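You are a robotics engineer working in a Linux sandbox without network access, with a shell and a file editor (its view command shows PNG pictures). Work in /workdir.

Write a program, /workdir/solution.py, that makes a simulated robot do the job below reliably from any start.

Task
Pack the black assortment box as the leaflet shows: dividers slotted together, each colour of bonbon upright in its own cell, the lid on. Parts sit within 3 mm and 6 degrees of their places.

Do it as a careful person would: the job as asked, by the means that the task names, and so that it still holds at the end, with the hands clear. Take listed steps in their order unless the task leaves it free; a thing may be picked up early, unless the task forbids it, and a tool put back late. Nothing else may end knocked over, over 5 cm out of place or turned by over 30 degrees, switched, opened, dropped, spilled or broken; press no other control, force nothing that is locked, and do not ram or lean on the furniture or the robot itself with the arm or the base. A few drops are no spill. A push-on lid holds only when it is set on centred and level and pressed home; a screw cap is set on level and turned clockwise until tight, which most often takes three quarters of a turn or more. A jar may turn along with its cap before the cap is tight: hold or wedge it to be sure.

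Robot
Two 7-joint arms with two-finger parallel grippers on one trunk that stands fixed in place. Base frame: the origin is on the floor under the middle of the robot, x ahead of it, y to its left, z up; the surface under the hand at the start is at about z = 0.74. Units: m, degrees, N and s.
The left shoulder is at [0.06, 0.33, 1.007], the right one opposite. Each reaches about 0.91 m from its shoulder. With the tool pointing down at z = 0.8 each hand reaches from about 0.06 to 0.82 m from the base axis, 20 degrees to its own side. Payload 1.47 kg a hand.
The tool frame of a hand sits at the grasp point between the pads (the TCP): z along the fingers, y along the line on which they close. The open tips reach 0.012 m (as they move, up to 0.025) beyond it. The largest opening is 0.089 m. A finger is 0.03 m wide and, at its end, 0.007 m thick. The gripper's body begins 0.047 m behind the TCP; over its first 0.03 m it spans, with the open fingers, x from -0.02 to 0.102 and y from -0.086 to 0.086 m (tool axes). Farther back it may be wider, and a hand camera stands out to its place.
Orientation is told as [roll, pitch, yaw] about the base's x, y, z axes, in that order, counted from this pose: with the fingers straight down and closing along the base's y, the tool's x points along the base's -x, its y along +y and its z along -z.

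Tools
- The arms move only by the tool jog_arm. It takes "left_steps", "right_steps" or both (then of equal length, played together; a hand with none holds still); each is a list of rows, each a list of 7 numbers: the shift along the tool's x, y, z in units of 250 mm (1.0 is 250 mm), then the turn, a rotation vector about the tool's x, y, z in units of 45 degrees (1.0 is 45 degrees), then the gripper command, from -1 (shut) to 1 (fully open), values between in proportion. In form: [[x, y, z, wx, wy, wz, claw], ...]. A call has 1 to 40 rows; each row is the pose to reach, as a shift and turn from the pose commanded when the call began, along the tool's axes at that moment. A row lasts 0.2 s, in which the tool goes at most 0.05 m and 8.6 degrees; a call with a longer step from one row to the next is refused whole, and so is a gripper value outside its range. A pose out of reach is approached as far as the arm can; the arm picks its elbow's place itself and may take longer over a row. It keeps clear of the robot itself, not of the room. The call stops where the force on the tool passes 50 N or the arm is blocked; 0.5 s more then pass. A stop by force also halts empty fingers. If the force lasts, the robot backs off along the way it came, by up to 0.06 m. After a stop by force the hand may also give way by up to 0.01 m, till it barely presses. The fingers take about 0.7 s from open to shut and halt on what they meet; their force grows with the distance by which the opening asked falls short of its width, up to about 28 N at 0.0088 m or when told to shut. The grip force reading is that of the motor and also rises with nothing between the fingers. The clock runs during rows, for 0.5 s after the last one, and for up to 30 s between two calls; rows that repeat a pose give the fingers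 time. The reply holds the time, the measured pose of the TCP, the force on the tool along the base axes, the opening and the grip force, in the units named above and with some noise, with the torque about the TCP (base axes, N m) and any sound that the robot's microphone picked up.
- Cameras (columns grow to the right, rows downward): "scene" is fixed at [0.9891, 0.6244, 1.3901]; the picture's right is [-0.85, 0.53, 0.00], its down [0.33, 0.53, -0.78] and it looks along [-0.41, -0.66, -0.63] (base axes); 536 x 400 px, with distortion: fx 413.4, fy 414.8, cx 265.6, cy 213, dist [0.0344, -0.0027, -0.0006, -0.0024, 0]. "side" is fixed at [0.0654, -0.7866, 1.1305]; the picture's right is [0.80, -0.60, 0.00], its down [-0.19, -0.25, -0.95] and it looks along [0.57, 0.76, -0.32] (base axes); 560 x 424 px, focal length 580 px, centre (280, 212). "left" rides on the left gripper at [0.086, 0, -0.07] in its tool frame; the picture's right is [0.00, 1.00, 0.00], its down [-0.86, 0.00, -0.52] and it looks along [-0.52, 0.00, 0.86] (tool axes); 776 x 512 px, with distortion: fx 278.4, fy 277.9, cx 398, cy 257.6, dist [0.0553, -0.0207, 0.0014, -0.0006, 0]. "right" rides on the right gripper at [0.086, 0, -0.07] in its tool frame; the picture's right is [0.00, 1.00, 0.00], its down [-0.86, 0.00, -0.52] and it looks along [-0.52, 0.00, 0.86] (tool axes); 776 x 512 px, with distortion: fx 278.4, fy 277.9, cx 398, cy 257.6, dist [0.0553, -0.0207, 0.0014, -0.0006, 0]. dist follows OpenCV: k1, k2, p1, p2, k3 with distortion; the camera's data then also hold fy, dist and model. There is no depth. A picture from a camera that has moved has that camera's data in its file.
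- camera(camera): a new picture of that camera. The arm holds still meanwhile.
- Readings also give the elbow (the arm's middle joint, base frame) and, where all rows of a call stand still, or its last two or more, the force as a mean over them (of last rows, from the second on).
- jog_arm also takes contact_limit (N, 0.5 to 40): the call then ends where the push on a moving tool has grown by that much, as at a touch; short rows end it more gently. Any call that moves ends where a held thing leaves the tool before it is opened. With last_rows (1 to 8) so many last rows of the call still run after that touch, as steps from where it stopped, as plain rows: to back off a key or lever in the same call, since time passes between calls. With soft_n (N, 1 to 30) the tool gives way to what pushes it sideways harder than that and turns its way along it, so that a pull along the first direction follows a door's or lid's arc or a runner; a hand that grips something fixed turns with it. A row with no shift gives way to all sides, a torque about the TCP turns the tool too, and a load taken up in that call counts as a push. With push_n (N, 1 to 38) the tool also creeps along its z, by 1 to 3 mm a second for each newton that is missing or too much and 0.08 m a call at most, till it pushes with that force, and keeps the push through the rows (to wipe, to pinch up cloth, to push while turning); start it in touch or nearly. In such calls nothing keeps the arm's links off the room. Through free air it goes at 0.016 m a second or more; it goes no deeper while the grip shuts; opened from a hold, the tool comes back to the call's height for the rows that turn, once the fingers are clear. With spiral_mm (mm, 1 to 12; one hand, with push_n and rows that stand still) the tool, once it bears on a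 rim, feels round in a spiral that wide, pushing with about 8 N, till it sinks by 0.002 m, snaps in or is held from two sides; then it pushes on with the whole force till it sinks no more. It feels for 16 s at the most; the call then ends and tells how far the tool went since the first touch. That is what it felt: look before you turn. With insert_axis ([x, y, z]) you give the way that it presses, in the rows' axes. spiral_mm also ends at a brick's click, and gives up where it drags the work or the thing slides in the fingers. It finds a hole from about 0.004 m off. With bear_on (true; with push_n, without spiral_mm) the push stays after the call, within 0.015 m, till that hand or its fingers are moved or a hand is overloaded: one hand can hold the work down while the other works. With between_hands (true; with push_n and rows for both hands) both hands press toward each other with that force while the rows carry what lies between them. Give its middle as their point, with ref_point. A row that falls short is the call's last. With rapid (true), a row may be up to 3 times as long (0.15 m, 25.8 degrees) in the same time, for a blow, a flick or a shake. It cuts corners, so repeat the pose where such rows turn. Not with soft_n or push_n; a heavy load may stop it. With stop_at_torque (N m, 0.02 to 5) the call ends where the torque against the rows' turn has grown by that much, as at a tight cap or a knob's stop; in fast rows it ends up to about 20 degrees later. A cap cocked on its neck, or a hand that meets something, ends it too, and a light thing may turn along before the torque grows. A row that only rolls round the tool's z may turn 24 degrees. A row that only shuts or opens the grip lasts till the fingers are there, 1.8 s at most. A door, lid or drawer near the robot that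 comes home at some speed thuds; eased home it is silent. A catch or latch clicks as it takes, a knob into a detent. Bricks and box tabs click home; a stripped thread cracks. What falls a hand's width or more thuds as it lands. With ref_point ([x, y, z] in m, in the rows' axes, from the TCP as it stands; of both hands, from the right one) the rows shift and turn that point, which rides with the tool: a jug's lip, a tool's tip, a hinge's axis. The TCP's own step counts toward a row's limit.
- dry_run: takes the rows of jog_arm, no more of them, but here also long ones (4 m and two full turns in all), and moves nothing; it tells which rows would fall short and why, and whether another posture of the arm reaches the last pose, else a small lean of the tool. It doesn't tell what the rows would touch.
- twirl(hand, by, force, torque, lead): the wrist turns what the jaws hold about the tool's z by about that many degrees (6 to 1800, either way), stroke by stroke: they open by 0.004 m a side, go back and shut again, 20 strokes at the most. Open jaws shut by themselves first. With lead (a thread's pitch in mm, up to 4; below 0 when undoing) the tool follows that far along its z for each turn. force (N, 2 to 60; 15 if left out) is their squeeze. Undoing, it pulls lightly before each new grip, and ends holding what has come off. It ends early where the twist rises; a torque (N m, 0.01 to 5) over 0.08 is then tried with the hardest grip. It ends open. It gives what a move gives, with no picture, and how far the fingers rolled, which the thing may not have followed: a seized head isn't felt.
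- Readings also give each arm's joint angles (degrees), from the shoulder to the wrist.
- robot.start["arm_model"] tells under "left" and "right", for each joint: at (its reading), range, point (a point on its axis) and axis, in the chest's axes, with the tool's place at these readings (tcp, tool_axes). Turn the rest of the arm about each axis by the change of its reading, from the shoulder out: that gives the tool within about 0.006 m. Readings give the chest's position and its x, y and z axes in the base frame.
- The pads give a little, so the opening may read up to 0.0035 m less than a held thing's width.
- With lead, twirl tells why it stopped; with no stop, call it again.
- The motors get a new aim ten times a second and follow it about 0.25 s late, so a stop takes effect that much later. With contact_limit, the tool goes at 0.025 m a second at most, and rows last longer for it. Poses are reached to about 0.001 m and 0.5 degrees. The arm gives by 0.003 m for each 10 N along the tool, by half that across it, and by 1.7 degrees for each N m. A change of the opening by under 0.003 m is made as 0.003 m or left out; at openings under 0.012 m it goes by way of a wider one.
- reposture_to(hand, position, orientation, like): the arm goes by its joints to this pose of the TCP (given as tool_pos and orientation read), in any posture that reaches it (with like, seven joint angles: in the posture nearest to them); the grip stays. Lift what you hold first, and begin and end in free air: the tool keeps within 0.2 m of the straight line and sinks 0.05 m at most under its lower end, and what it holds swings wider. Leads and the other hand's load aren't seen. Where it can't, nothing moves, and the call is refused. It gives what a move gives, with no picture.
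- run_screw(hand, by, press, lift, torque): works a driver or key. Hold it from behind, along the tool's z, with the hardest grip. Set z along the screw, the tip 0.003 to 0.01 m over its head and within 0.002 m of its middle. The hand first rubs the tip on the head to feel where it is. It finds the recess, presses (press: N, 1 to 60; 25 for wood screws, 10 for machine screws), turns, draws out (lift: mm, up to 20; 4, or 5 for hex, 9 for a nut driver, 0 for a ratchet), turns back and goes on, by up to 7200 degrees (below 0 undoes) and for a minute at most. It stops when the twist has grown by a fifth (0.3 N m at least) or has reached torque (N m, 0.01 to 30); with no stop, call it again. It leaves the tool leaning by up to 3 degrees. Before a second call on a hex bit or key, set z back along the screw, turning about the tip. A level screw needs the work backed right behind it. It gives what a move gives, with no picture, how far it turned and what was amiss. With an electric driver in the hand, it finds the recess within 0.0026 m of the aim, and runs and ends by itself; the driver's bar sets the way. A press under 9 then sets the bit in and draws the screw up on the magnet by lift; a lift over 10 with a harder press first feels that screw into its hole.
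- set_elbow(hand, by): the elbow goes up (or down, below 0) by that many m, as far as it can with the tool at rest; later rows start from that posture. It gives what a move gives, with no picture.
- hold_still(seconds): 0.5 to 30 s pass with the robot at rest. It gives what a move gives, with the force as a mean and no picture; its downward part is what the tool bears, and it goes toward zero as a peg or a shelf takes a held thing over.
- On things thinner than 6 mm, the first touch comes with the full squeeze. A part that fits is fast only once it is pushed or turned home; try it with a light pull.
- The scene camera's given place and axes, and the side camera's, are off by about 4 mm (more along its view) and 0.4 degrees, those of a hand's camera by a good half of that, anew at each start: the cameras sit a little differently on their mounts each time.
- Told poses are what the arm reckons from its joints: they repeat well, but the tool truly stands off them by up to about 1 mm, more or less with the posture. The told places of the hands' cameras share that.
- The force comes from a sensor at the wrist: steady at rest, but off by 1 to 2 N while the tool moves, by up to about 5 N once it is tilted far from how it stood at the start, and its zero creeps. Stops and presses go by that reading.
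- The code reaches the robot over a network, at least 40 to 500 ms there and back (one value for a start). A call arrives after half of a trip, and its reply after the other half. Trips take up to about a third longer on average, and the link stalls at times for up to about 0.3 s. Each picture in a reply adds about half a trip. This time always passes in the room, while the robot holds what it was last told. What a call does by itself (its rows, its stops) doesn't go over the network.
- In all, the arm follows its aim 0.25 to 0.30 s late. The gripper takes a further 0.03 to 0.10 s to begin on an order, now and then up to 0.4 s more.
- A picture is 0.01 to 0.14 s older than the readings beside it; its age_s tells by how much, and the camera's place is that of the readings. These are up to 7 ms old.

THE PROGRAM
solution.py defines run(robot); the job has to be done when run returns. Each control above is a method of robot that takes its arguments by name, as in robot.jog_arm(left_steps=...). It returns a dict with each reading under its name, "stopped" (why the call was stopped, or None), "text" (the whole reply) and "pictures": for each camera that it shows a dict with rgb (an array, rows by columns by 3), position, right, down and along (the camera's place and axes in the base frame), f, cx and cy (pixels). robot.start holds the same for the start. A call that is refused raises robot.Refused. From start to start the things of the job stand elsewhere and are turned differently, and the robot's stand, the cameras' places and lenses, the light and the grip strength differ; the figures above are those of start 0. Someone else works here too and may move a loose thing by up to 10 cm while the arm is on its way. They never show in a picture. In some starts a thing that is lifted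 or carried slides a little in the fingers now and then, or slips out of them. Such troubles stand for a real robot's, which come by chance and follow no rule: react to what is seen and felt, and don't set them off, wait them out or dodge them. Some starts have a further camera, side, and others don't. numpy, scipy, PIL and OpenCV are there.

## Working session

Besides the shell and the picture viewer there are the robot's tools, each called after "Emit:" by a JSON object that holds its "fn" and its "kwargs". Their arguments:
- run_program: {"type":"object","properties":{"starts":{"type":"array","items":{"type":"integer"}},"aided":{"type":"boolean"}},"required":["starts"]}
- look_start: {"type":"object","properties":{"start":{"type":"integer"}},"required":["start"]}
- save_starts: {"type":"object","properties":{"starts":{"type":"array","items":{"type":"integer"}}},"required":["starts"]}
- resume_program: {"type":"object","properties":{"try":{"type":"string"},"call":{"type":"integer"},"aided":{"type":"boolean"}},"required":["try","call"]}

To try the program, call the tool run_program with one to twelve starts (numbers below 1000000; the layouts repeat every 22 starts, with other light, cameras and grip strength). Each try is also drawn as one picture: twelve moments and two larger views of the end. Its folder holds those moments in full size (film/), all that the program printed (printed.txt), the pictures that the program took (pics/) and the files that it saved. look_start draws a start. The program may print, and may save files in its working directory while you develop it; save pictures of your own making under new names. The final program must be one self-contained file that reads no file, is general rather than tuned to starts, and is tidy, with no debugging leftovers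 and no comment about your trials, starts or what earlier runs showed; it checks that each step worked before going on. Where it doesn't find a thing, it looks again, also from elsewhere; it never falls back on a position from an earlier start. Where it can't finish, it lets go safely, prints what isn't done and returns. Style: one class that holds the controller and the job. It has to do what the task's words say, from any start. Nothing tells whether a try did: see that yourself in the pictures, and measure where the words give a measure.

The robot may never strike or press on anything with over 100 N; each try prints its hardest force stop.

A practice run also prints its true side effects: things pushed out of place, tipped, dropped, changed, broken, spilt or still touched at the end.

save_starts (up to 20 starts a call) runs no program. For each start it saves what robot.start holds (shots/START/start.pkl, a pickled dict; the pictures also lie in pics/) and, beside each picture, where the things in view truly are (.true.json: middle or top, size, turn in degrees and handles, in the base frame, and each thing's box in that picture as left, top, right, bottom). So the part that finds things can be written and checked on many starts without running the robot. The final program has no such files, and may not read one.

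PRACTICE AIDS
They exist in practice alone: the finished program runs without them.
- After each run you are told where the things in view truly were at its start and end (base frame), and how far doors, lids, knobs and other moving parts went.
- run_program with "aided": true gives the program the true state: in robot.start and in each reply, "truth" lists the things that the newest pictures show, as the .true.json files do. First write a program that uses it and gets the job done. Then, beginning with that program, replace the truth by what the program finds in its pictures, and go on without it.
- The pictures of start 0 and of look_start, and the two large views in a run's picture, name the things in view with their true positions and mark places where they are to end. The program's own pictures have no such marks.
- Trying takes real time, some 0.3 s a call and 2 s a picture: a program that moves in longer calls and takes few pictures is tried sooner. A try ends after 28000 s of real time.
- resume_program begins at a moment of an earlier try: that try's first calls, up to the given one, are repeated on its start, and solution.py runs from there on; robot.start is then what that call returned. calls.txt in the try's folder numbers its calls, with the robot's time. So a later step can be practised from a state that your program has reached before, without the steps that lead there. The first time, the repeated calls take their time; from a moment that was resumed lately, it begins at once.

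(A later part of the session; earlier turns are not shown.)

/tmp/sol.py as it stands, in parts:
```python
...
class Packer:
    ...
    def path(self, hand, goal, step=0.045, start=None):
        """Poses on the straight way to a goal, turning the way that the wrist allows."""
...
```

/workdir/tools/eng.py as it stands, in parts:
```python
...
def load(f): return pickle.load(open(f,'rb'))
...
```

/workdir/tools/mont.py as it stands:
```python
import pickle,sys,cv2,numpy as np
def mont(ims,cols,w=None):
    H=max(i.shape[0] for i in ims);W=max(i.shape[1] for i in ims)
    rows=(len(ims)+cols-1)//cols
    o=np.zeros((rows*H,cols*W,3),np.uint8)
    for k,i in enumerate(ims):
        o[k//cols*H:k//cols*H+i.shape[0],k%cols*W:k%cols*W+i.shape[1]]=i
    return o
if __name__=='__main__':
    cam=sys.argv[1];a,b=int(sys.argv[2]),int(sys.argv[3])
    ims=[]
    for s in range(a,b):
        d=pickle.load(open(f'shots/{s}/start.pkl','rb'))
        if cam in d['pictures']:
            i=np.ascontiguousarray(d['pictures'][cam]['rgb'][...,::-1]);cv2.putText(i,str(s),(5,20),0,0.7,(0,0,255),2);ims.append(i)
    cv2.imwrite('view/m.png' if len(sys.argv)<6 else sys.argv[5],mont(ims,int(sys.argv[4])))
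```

```bash
cd /workdir && cat /tmp/m.py; cat tools/post.py; wc -c runs/051_*/printed.txt; ls runs/051_start138 runs/051_start138/film; timeout 550 python3 tools/post.py 051
```

```text
import numpy as np
# true end positions (mm) from run 046: long, short, short, lemon, espresso, cherry, apricot, coconut, lime, lid ; box at start
R={111:([654,58],[654,79],[654,37],[675,16],[633,16],[675,101],[632,59],[632,99],[675,58],[655,59],[653,60]),
112:([654,59],[655,80],[654,38],[675,18],[633,17],[676,100],[633,59],[633,102],[675,58],[655,58],[653,60]),
113:([654,58],[654,80],[654,37],[676,15],[633,16],[674,100],[633,59],[632,100],[675,57],[654,58],[653,60]),
114:([604,-40],[604,-19],[604,-61],[627,-82],[582,-82],[625,1],[583,-40],[583,2],[625,-40],[605,-41],[603,-40]),
115:([654,59],[654,80],[654,38],[674,18],[633,16],[674,102],[633,58],[633,100],[674,59],[655,58],[653,60]),
116:([603,109],[602,130],[602,88],[624,67],[582,68],[622,151],[582,110],[581,152],[624,109],[602,108],[603,110]),
117:([654,59],[654,80],[653,38],[676,17],[633,17],[675,101],[632,60],[633,101],[674,60],[655,59],[653,60]),
118:([604,109],[604,130],[605,88],[626,66],[584,68],[625,151],[584,109],[584,150],[624,110],[605,108],[603,110]),
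119:([604,9],[604,30],[604,-13],[626,-34],[582,-33],[624,49],[583,9],[583,51],[625,8],[605,8],[603,10]),
120:([604,-89],[604,-68],[604,-110],[625,-131],[583,-131],[625,-47],[583,-88],[584,-47],[626,-87],[605,-89],[603,-90]),
121:([604,109],[604,130],[604,88],[625,67],[583,66],[625,150],[583,110],[583,151],[625,108],[605,109],[603,110]),
122:([654,-40],[654,-20],[653,-61],[676,-83],[632,-82],[676,1],[632,-41],[635,3],[675,-41],[654,-41],[653,-40])}
N='long s+ s- lemon espresso cherry apricot coconut lime lid'.split()
S=np.array([(0,0),(0,21),(0,-21),(21,-42),(-21,-42),(21,42),(-21,0),(-21,42),(21,0),(0,0)])
for k,v in R.items():
    v=np.array(v,float);c=v[:3].mean(0)
    d=np.linalg.norm(v[:10]-S-c,axis=1);d0=np.linalg.norm(v[:10]-S-v[10],axis=1)
    print(k,'grid shift',(c-v[10]).round(1),'max vs grid %.1f %s'%(d.max(),N[d.argmax()]),' max vs box start %.1f %s'%(d0.max(),N[d0.argmax()]))
# offline look at an unlogged try: searches (slips / moved things) and the cell offsets in the last check
import json,sys
exec(open('/workdir/tools/rv.py').read())
def pics(d):
    out=[]
    for f in sorted(glob.glob(d+'/pics/*.json'),key=lambda f:int(os.path.basename(f).split('_')[0])):
        n,cam=os.path.basename(f)[:-5].split('_')
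        if cam in HANDS: out.append((int(n),cam,json.load(open(f)),f[:-5]+'.png'))
    return out
def view(p,mount,gap=OPEN):
    q=dict(p[2]);q['rgb']=cv2.imread(p[3])[...,::-1]
    return make_view(q,told_camera(q)@inv(CAMERA),mount,gap)
if __name__=='__main__':
  for d in sorted(glob.glob(f'/workdir/runs/{sys.argv[1]}_*')):
    P=pics(d)
    s=[(p[0],p[1][0],np.round(p[2]['position'][:2],2).tolist()) for p in P[8:] if abs(p[2]['position'][2]-0.97)<0.003 and p[2]['along'][2]<-0.85]
    mount=fit_mount([view(p,CAMERA) for p in P[:8] if p[1]=='left'])
    box=good((b for p in P[:8] if p[1]=='left' for b in find_boxes(view(p,mount))),0,0)
    box=frame((*box[0].pose[:2,3],TABLE))@turn(Z,bearing(box[0].pose[:,0])%180-180)
    res=None
    for p in P[::-1]:
        if p[1]=='left' and abs(p[2]['position'][2]-0.92)<0.003 and norm(np.array(p[2]['position'][:2])-box[:2,3])<0.008:
            v=view(p,mount,0.03);b=fit_thing('box',box,[v],(2.5,2.5,.8,0,0,.8),(7,4,2,2)).pose
            res=[(n[:3],offset_in_cell(n,b@c,v)) for n,c in CELLS.items()];break
    print(os.path.basename(d),'searches',s)
    print('    ',p[0],' '.join(n+('None' if o is None else '[%.1f %.1f]'%tuple(o[:2]*1e3)) for n,o in res))
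0 runs/051_start135/printed.txt
0 runs/051_start136/printed.txt
0 runs/051_start137/printed.txt
0 runs/051_start138/printed.txt
0 runs/051_start139/printed.txt
0 runs/051_start140/printed.txt
0 runs/051_start141/printed.txt
0 runs/051_start142/printed.txt
0 runs/051_start143/printed.txt
0 runs/051_start144/printed.txt
0 runs/051_start145/printed.txt
0 runs/051_start146/printed.txt
0 total
runs/051_start138:
calls.txt
film
film.png
pics
printed.txt
solution.py

runs/051_start138/film:
00_0s.png
01_19s.png
02_38s.png
03_58s.png
04_78s.png
05_96s.png
06_125s.png
07_155s.png
08_186s.png
09_220s.png
10_258s.png
11_293s.png
051_start135 searches []
     204 che[0.6 0.2] lim[-0.1 -0.6] lem[-1.3 0.4] coc[0.1 0.0] apr[-0.4 -0.0] esp[-0.3 0.2]
051_start136 searches []
     201 che[-0.7 0.2] lim[0.1 -0.5] lem[1.0 -0.0] coc[-0.5 -0.3] apr[-0.7 0.9] esp[-1.1 0.6]
051_start137 searches [(46, 'l', [0.57, 0.1]), (49, 'l', [0.64, 0.17])]
     212 che[-0.9 0.3] lim[0.6 -0.1] lem[0.1 -0.1] coc[-0.1 -0.5] apr[-0.4 -0.2] esp[1.0 -0.0]
051_start138 searches []
     172 che[0.9 1.1] lim[0.6 0.1] lem[-0.0 0.6] coc[0.1 1.1] apr[-0.6 0.3] esp[0.6 -0.4]
051_start139 searches []
     186 che[0.0 0.4] lim[0.4 -0.0] lem[-0.9 -0.6] coc[-0.6 -0.3] apr[-0.7 0.5] esp[0.6 0.0]
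051_start140 searches []
     199 che[-0.2 -0.4] lim[-0.5 -1.3] lem[1.6 0.0] coc[-0.0 -0.0] apr[0.6 0.3] esp[-0.1 -0.1]
051_start141 searches [(107, 'r', [0.59, -0.1]), (109, 'r', [0.66, -0.03]), (154, 'r', [0.68, -0.32]), (157, 'r', [0.74, -0.25]), (219, 'l', [0.65, 0.16]), (221, 'l', [0.72, 0.23]), (223, 'l', [0.65, 0.16]), (225, 'l', [0.72, 0.23])]
     239 che[-0.0 -0.1] lim[-0.1 0.1] lem[0.2 -0.0] coc[-0.5 0.7] apr[-0.2 -0.5] esp[1.1 0.2]
051_start142 searches [(133, 'r', [0.55, -0.15]), (135, 'r', [0.62, -0.08])]
     184 che[-0.4 0.6] lim[0.3 0.8] lem[-0.4 -0.2] coc[-0.5 1.5] apr[-0.3 1.0] esp[-0.0 -0.0]
051_start143 searches []
     180 che[-0.8 0.2] lim[0.5 0.5] lem[-0.0 0.7] coc[1.3 -0.2] apr[0.1 0.5] esp[0.8 -0.2]
051_start144 searches [(118, 'r', [0.63, -0.36]), (121, 'r', [0.7, -0.29]), (183, 'r', [0.7, -0.27]), (185, 'r', [0.77, -0.2])]
     203 che[-0.2 0.6] lim[-0.9 0.8] lem[0.2 -0.1] coc[-0.7 0.1] apr[-0.3 -0.9] esp[-0.4 0.4]
051_start145 searches [(81, 'r', [0.37, -0.33]), (83, 'r', [0.44, -0.26])]
     180 che[0.1 -0.3] lim[1.1 -0.4] lem[-0.0 0.4] coc[0.3 0.2] apr[-0.7 1.0] esp[-0.1 1.2]
051_start146 searches [(80, 'r', [0.44, -0.38]), (82, 'r', [0.51, -0.31]), (127, 'l', [0.49, -0.02]), (129, 'l', [0.56, 0.05])]
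     200 che[-0.6 0.0] lim[-0.0 0.3] lem[-0.7 0.2] coc[-0.5 0.9] apr[-0.3 0.8] esp[-0.0 -0.2]
```

View /workdir/runs/051_start138/film.png

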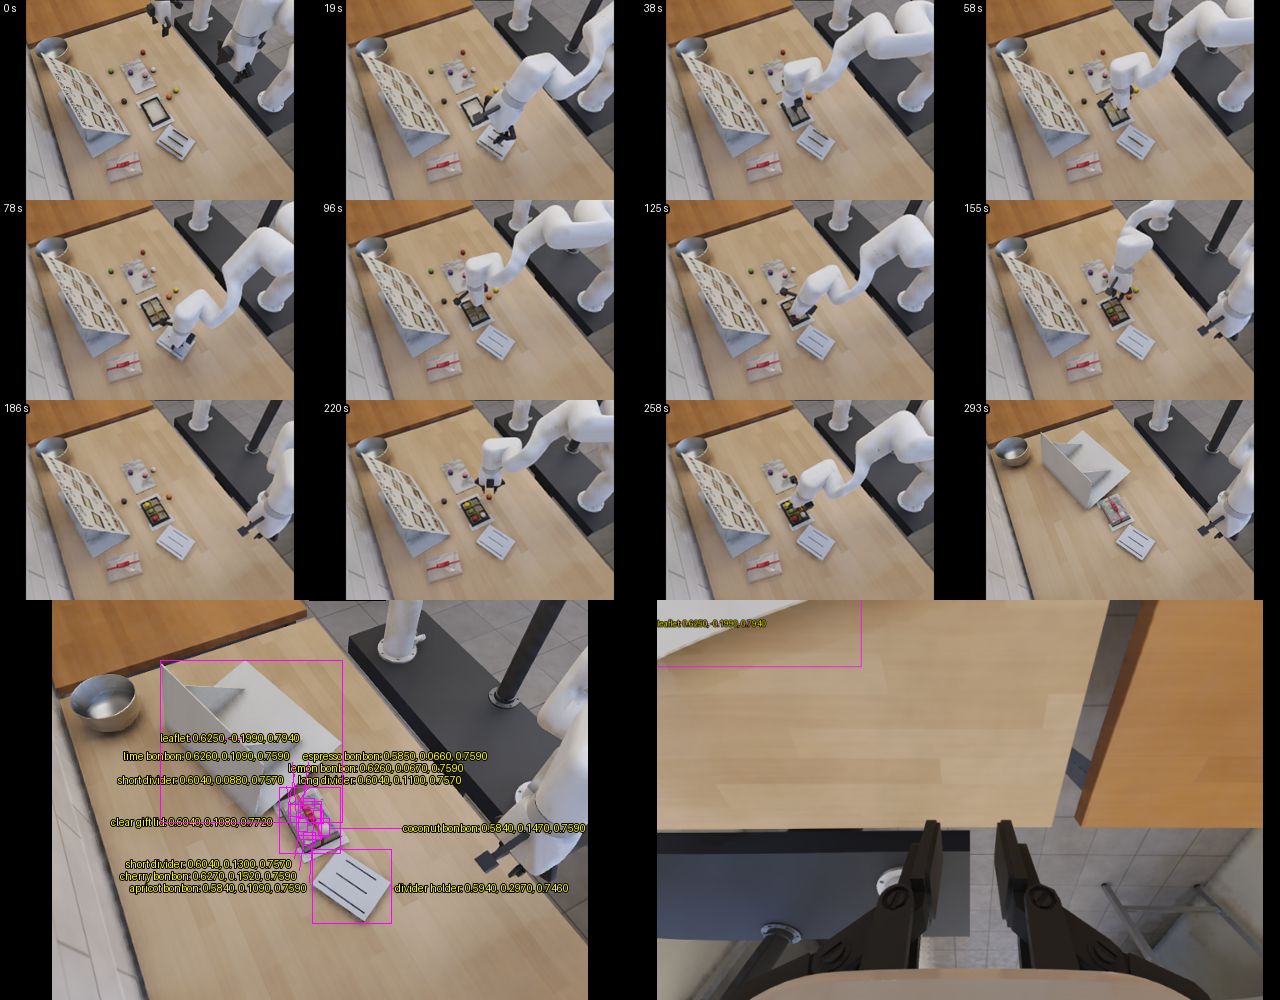

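```bash
cd /workdir && tail -32 runs/051_start138/calls.txt | cut -c1-260; ls runs/051_start138/pics | tail -24; cat tools/rv.py
```

```text
125 236.2 s jog_arm
126 236.7 s camera
127 240.3 s jog_arm
128 240.6 s camera
129 243.9 s jog_arm
130 244.2 s camera
131 245.4 s jog_arm
132 246.6 s jog_arm
133 250.8 s jog_arm
134 251.1 s camera
135 253.0 s jog_arm
136 254.6 s jog_arm
137 256.0 s jog_arm
138 258.4 s jog_arm
139 258.8 s camera
140 261.0 s jog_arm
141 261.3 s camera
142 265.7 s jog_arm
143 266.1 s camera
144 269.2 s jog_arm
145 269.5 s camera
146 271.1 s jog_arm
147 275.6 s jog_arm
148 275.9 s camera
149 277.5 s jog_arm
150 281.2 s jog_arm
151 283.4 s jog_arm
152 284.7 s jog_arm
153 286.1 s jog_arm
154 288.1 s jog_arm
155 288.3 s camera
156 292.9 s jog_arm
146_left.json
146_left.png
149_left.json
149_left.png
155_left.json
155_left.png
157_left.json
157_left.png
159_left.json
159_left.png
164_left.json
164_left.png
170_left.json
170_left.png
172_left.json
172_left.png
174_left.json
174_left.png
176_left.json
176_left.png
180_left.json
180_left.png
187_left.json
187_left.png
import sys,pickle,glob,os
sys.path.insert(0,'/workdir/tools')
exec(open('/workdir/src/vision.py').read()+open('/workdir/src/control.py').read())
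from mont import mont
np.set_printoptions(precision=4,suppress=True,linewidth=200)
def rundir(k): return glob.glob(f'/workdir/runs/{int(k):03d}_*')[0] if isinstance(k,int) else '/workdir/runs/'+k
def loadrun(k):
    d=rundir(k);D=pickle.load(open(d+'/views.pkl','rb'));D['dir']=d
    fs=[f for f in sorted(glob.glob(d+'/pics/*.png'),key=lambda f:int(os.path.basename(f).split('_')[0])) if not os.path.basename(f).startswith('000')]
    for m,f in zip(D['views'][::-1],fs[::-1]): m['file']=f
    return D
def getview(D,m):
    if isinstance(m,int): m=[v for v in D['views'] if v['n']==m][0]
    p=dict(m['pic']);p['rgb']=cv2.imread(m['file'])[...,::-1]
    v=make_view(p,m['tool'],D['mount'][m['hand']],m['gap']);v.meta=m;v.rgb=p['rgb'];v.mount=D['mount'][m['hand']];return v
def overlay(v,P,crop=None,sc=2,im=None,col=(0,255,0)):
    if im is None: im=cv2.resize(np.ascontiguousarray(v.rgb[...,::-1]),None,fx=sc,fy=sc,interpolation=cv2.INTER_CUBIC)
    for u,w in project(v,P): cv2.circle(im,(int(round((u+.5)*sc-.5)),int(round((w+.5)*sc-.5))),1,col,-1)
    return im if crop is None else im[crop[1]*sc:crop[3]*sc,crop[0]*sc:crop[2]*sc]
def mapimg(D):
    im=np.zeros(D['to_tall'].shape+(3,),np.uint8)+200;im[D['to_low']==0]=(120,120,120);im[D['to_tall']==0]=(0,0,160)
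    for s in D['sightings']:
        c=((s.pose[:2,3]-AREA[0])/MAP_CELL).round().astype(int);cv2.circle(im,(int(c[1]),int(c[0])),3,(0,160,0) if s.name in FLAVOURS else (200,0,0),-1)
    return np.ascontiguousarray(im[::-1,::-1])
```

```bash
cd /workdir && cat tools/mont.py; python3 - <<'E'
import json,glob,os,numpy as np,cv2
d='runs/051_start138/pics/'
ims=[]
for n in (172,174,176,180,187):
    j=json.load(open(d+f'{n}_left.json'));print(n,np.round(j['position'],3),np.round(j['along'],2),np.round(j['right'],2))
    im=cv2.imread(d+f'{n}_left.png');cv2.putText(im,str(n),(10,30),0,1,(0,0,255),2);ims.append(im)
ims.append(cv2.resize(cv2.imread('runs/051_start138/film/11_293s.png'),(776,512)))
cv2.imwrite('/tmp/a.png',np.vstack([np.hstack(ims[k:k+2]) for k in (0,2,4)]))
E
```

```text
import pickle,sys,cv2,numpy as np
def mont(ims,cols,w=None):
    H=max(i.shape[0] for i in ims);W=max(i.shape[1] for i in ims)
    rows=(len(ims)+cols-1)//cols
    o=np.zeros((rows*H,cols*W,3),np.uint8)
    for k,i in enumerate(ims):
        o[k//cols*H:k//cols*H+i.shape[0],k%cols*W:k%cols*W+i.shape[1]]=i
    return o
if __name__=='__main__':
    cam=sys.argv[1];a,b=int(sys.argv[2]),int(sys.argv[3])
    ims=[]
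    for s in range(a,b):
        d=pickle.load(open(f'shots/{s}/start.pkl','rb'))
        if cam in d['pictures']:
            i=np.ascontiguousarray(d['pictures'][cam]['rgb'][...,::-1]);cv2.putText(i,str(s),(5,20),0,0.7,(0,0,255),2);ims.append(i)
    cv2.imwrite('view/m.png' if len(sys.argv)<6 else sys.argv[5],mont(ims,int(sys.argv[4])))
172 [0.606 0.11  0.921] [-0.    0.28 -0.96] [-1. -0.  0.]
174 [0.875 0.288 0.947] [-0.18  0.05 -0.98] [-0.21 -0.98 -0.01]
176 [0.889 0.284 0.902] [-0.17  0.05 -0.98] [-0.21 -0.98 -0.01]
180 [0.606 0.063 0.941] [-0.    0.19 -0.98] [-1.  0.  0.]
187 [0.576 0.11  0.941] [-0.    0.28 -0.96] [-1. -0.  0.]
```

View /tmp/a.png

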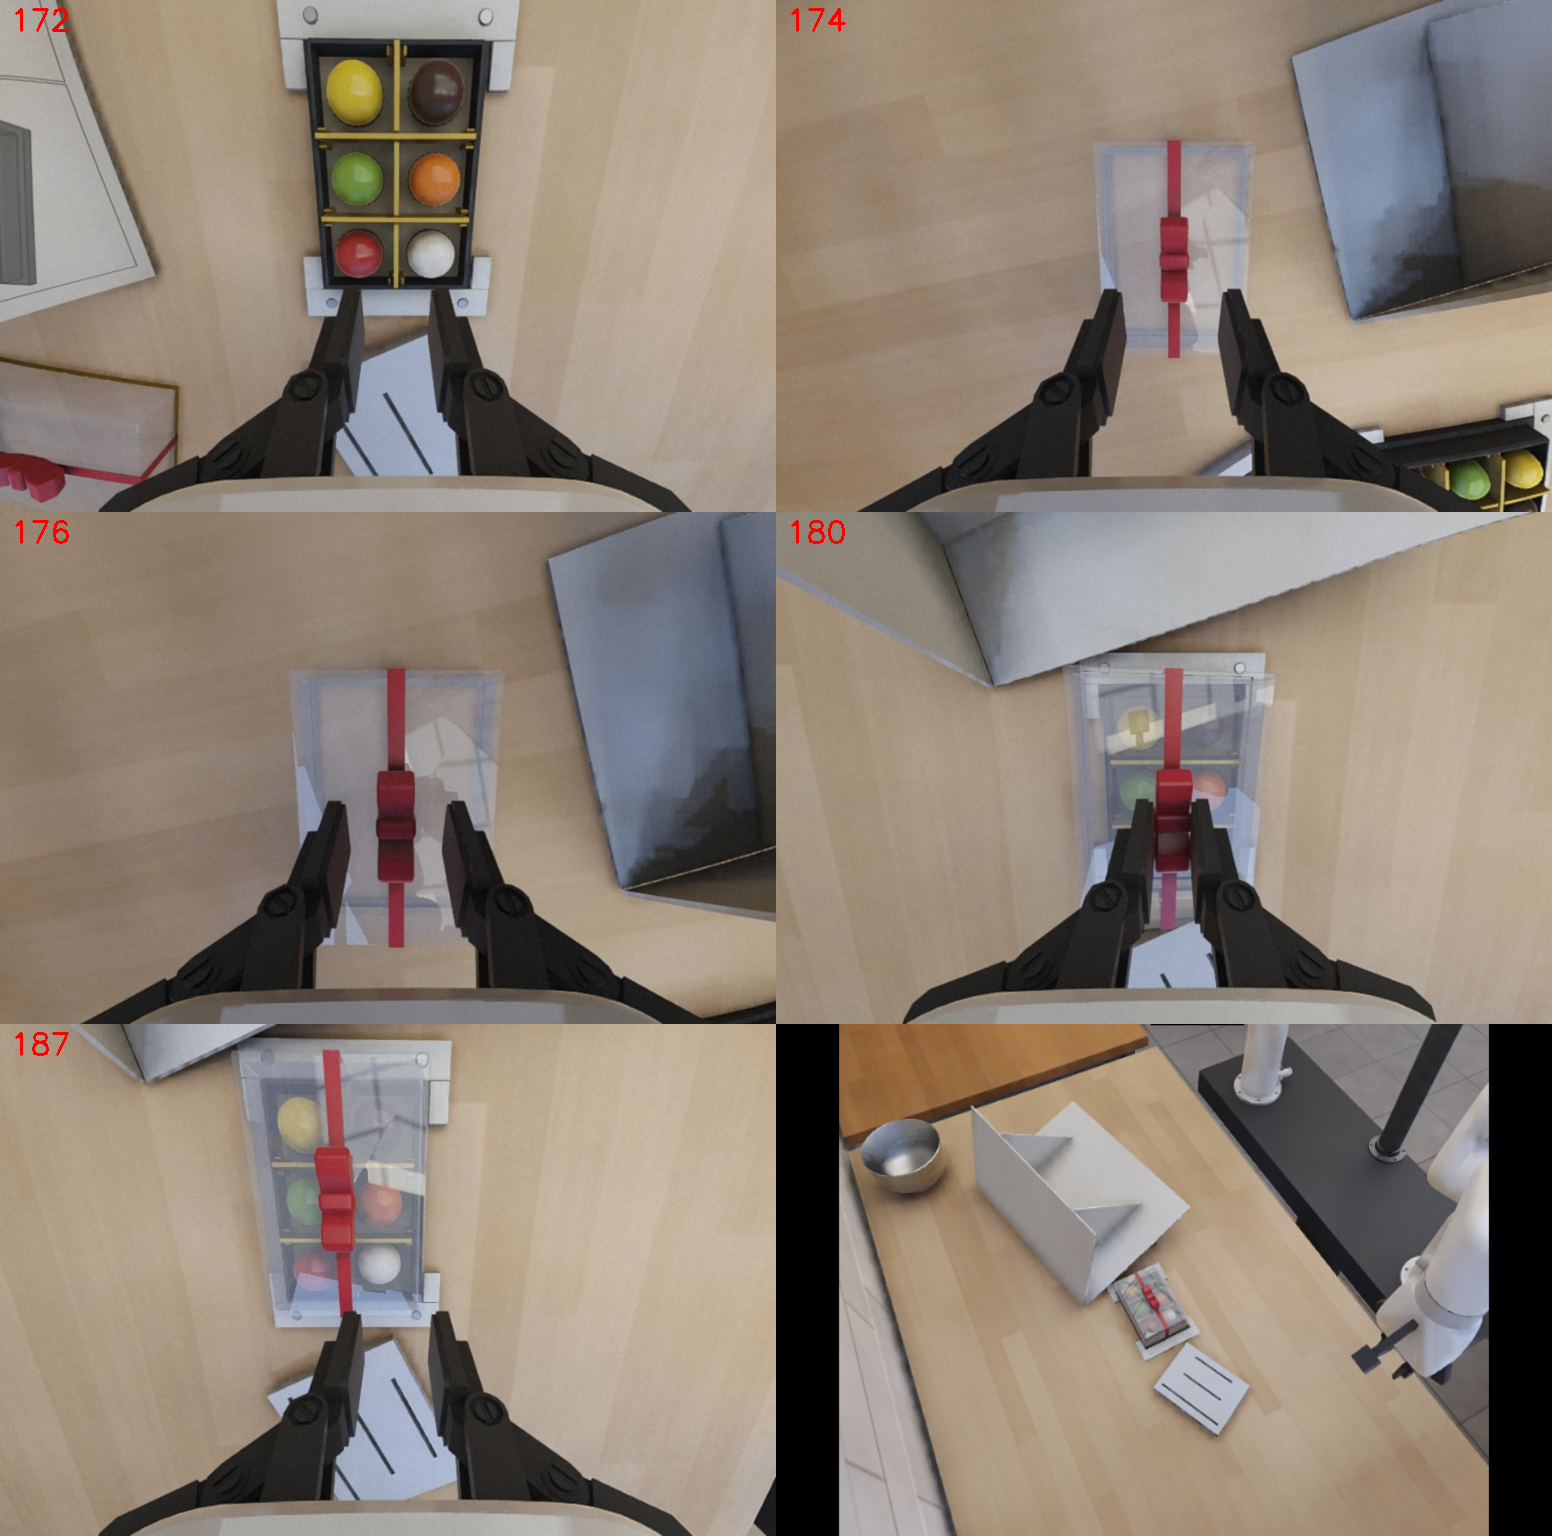

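```bash
cd /workdir && python3 - <<'E'
import glob,cv2,numpy as np,sys
sys.path.insert(0,'tools')
from mont import mont
for run in ('046','047','051'):
    ims=[]
    for d in sorted(glob.glob(f'runs/{run}_*')):
        f=sorted(glob.glob(d+'/film/*.png'))
        a,b=cv2.imread(f[0]),cv2.imread(f[-1])
        ga,gb=[cv2.cvtColor(x,cv2.COLOR_BGR2GRAY) for x in (a,b)]
        im=np.dstack([ga,ga,gb]);im=cv2.resize(im,(400,300));cv2.putText(im,d[-3:],(5,20),0,0.7,(0,255,0),2);ims.append(im)
    cv2.imwrite(f'/tmp/ov{run}.png',mont(ims,4))
E
```

```text
(no output)
```

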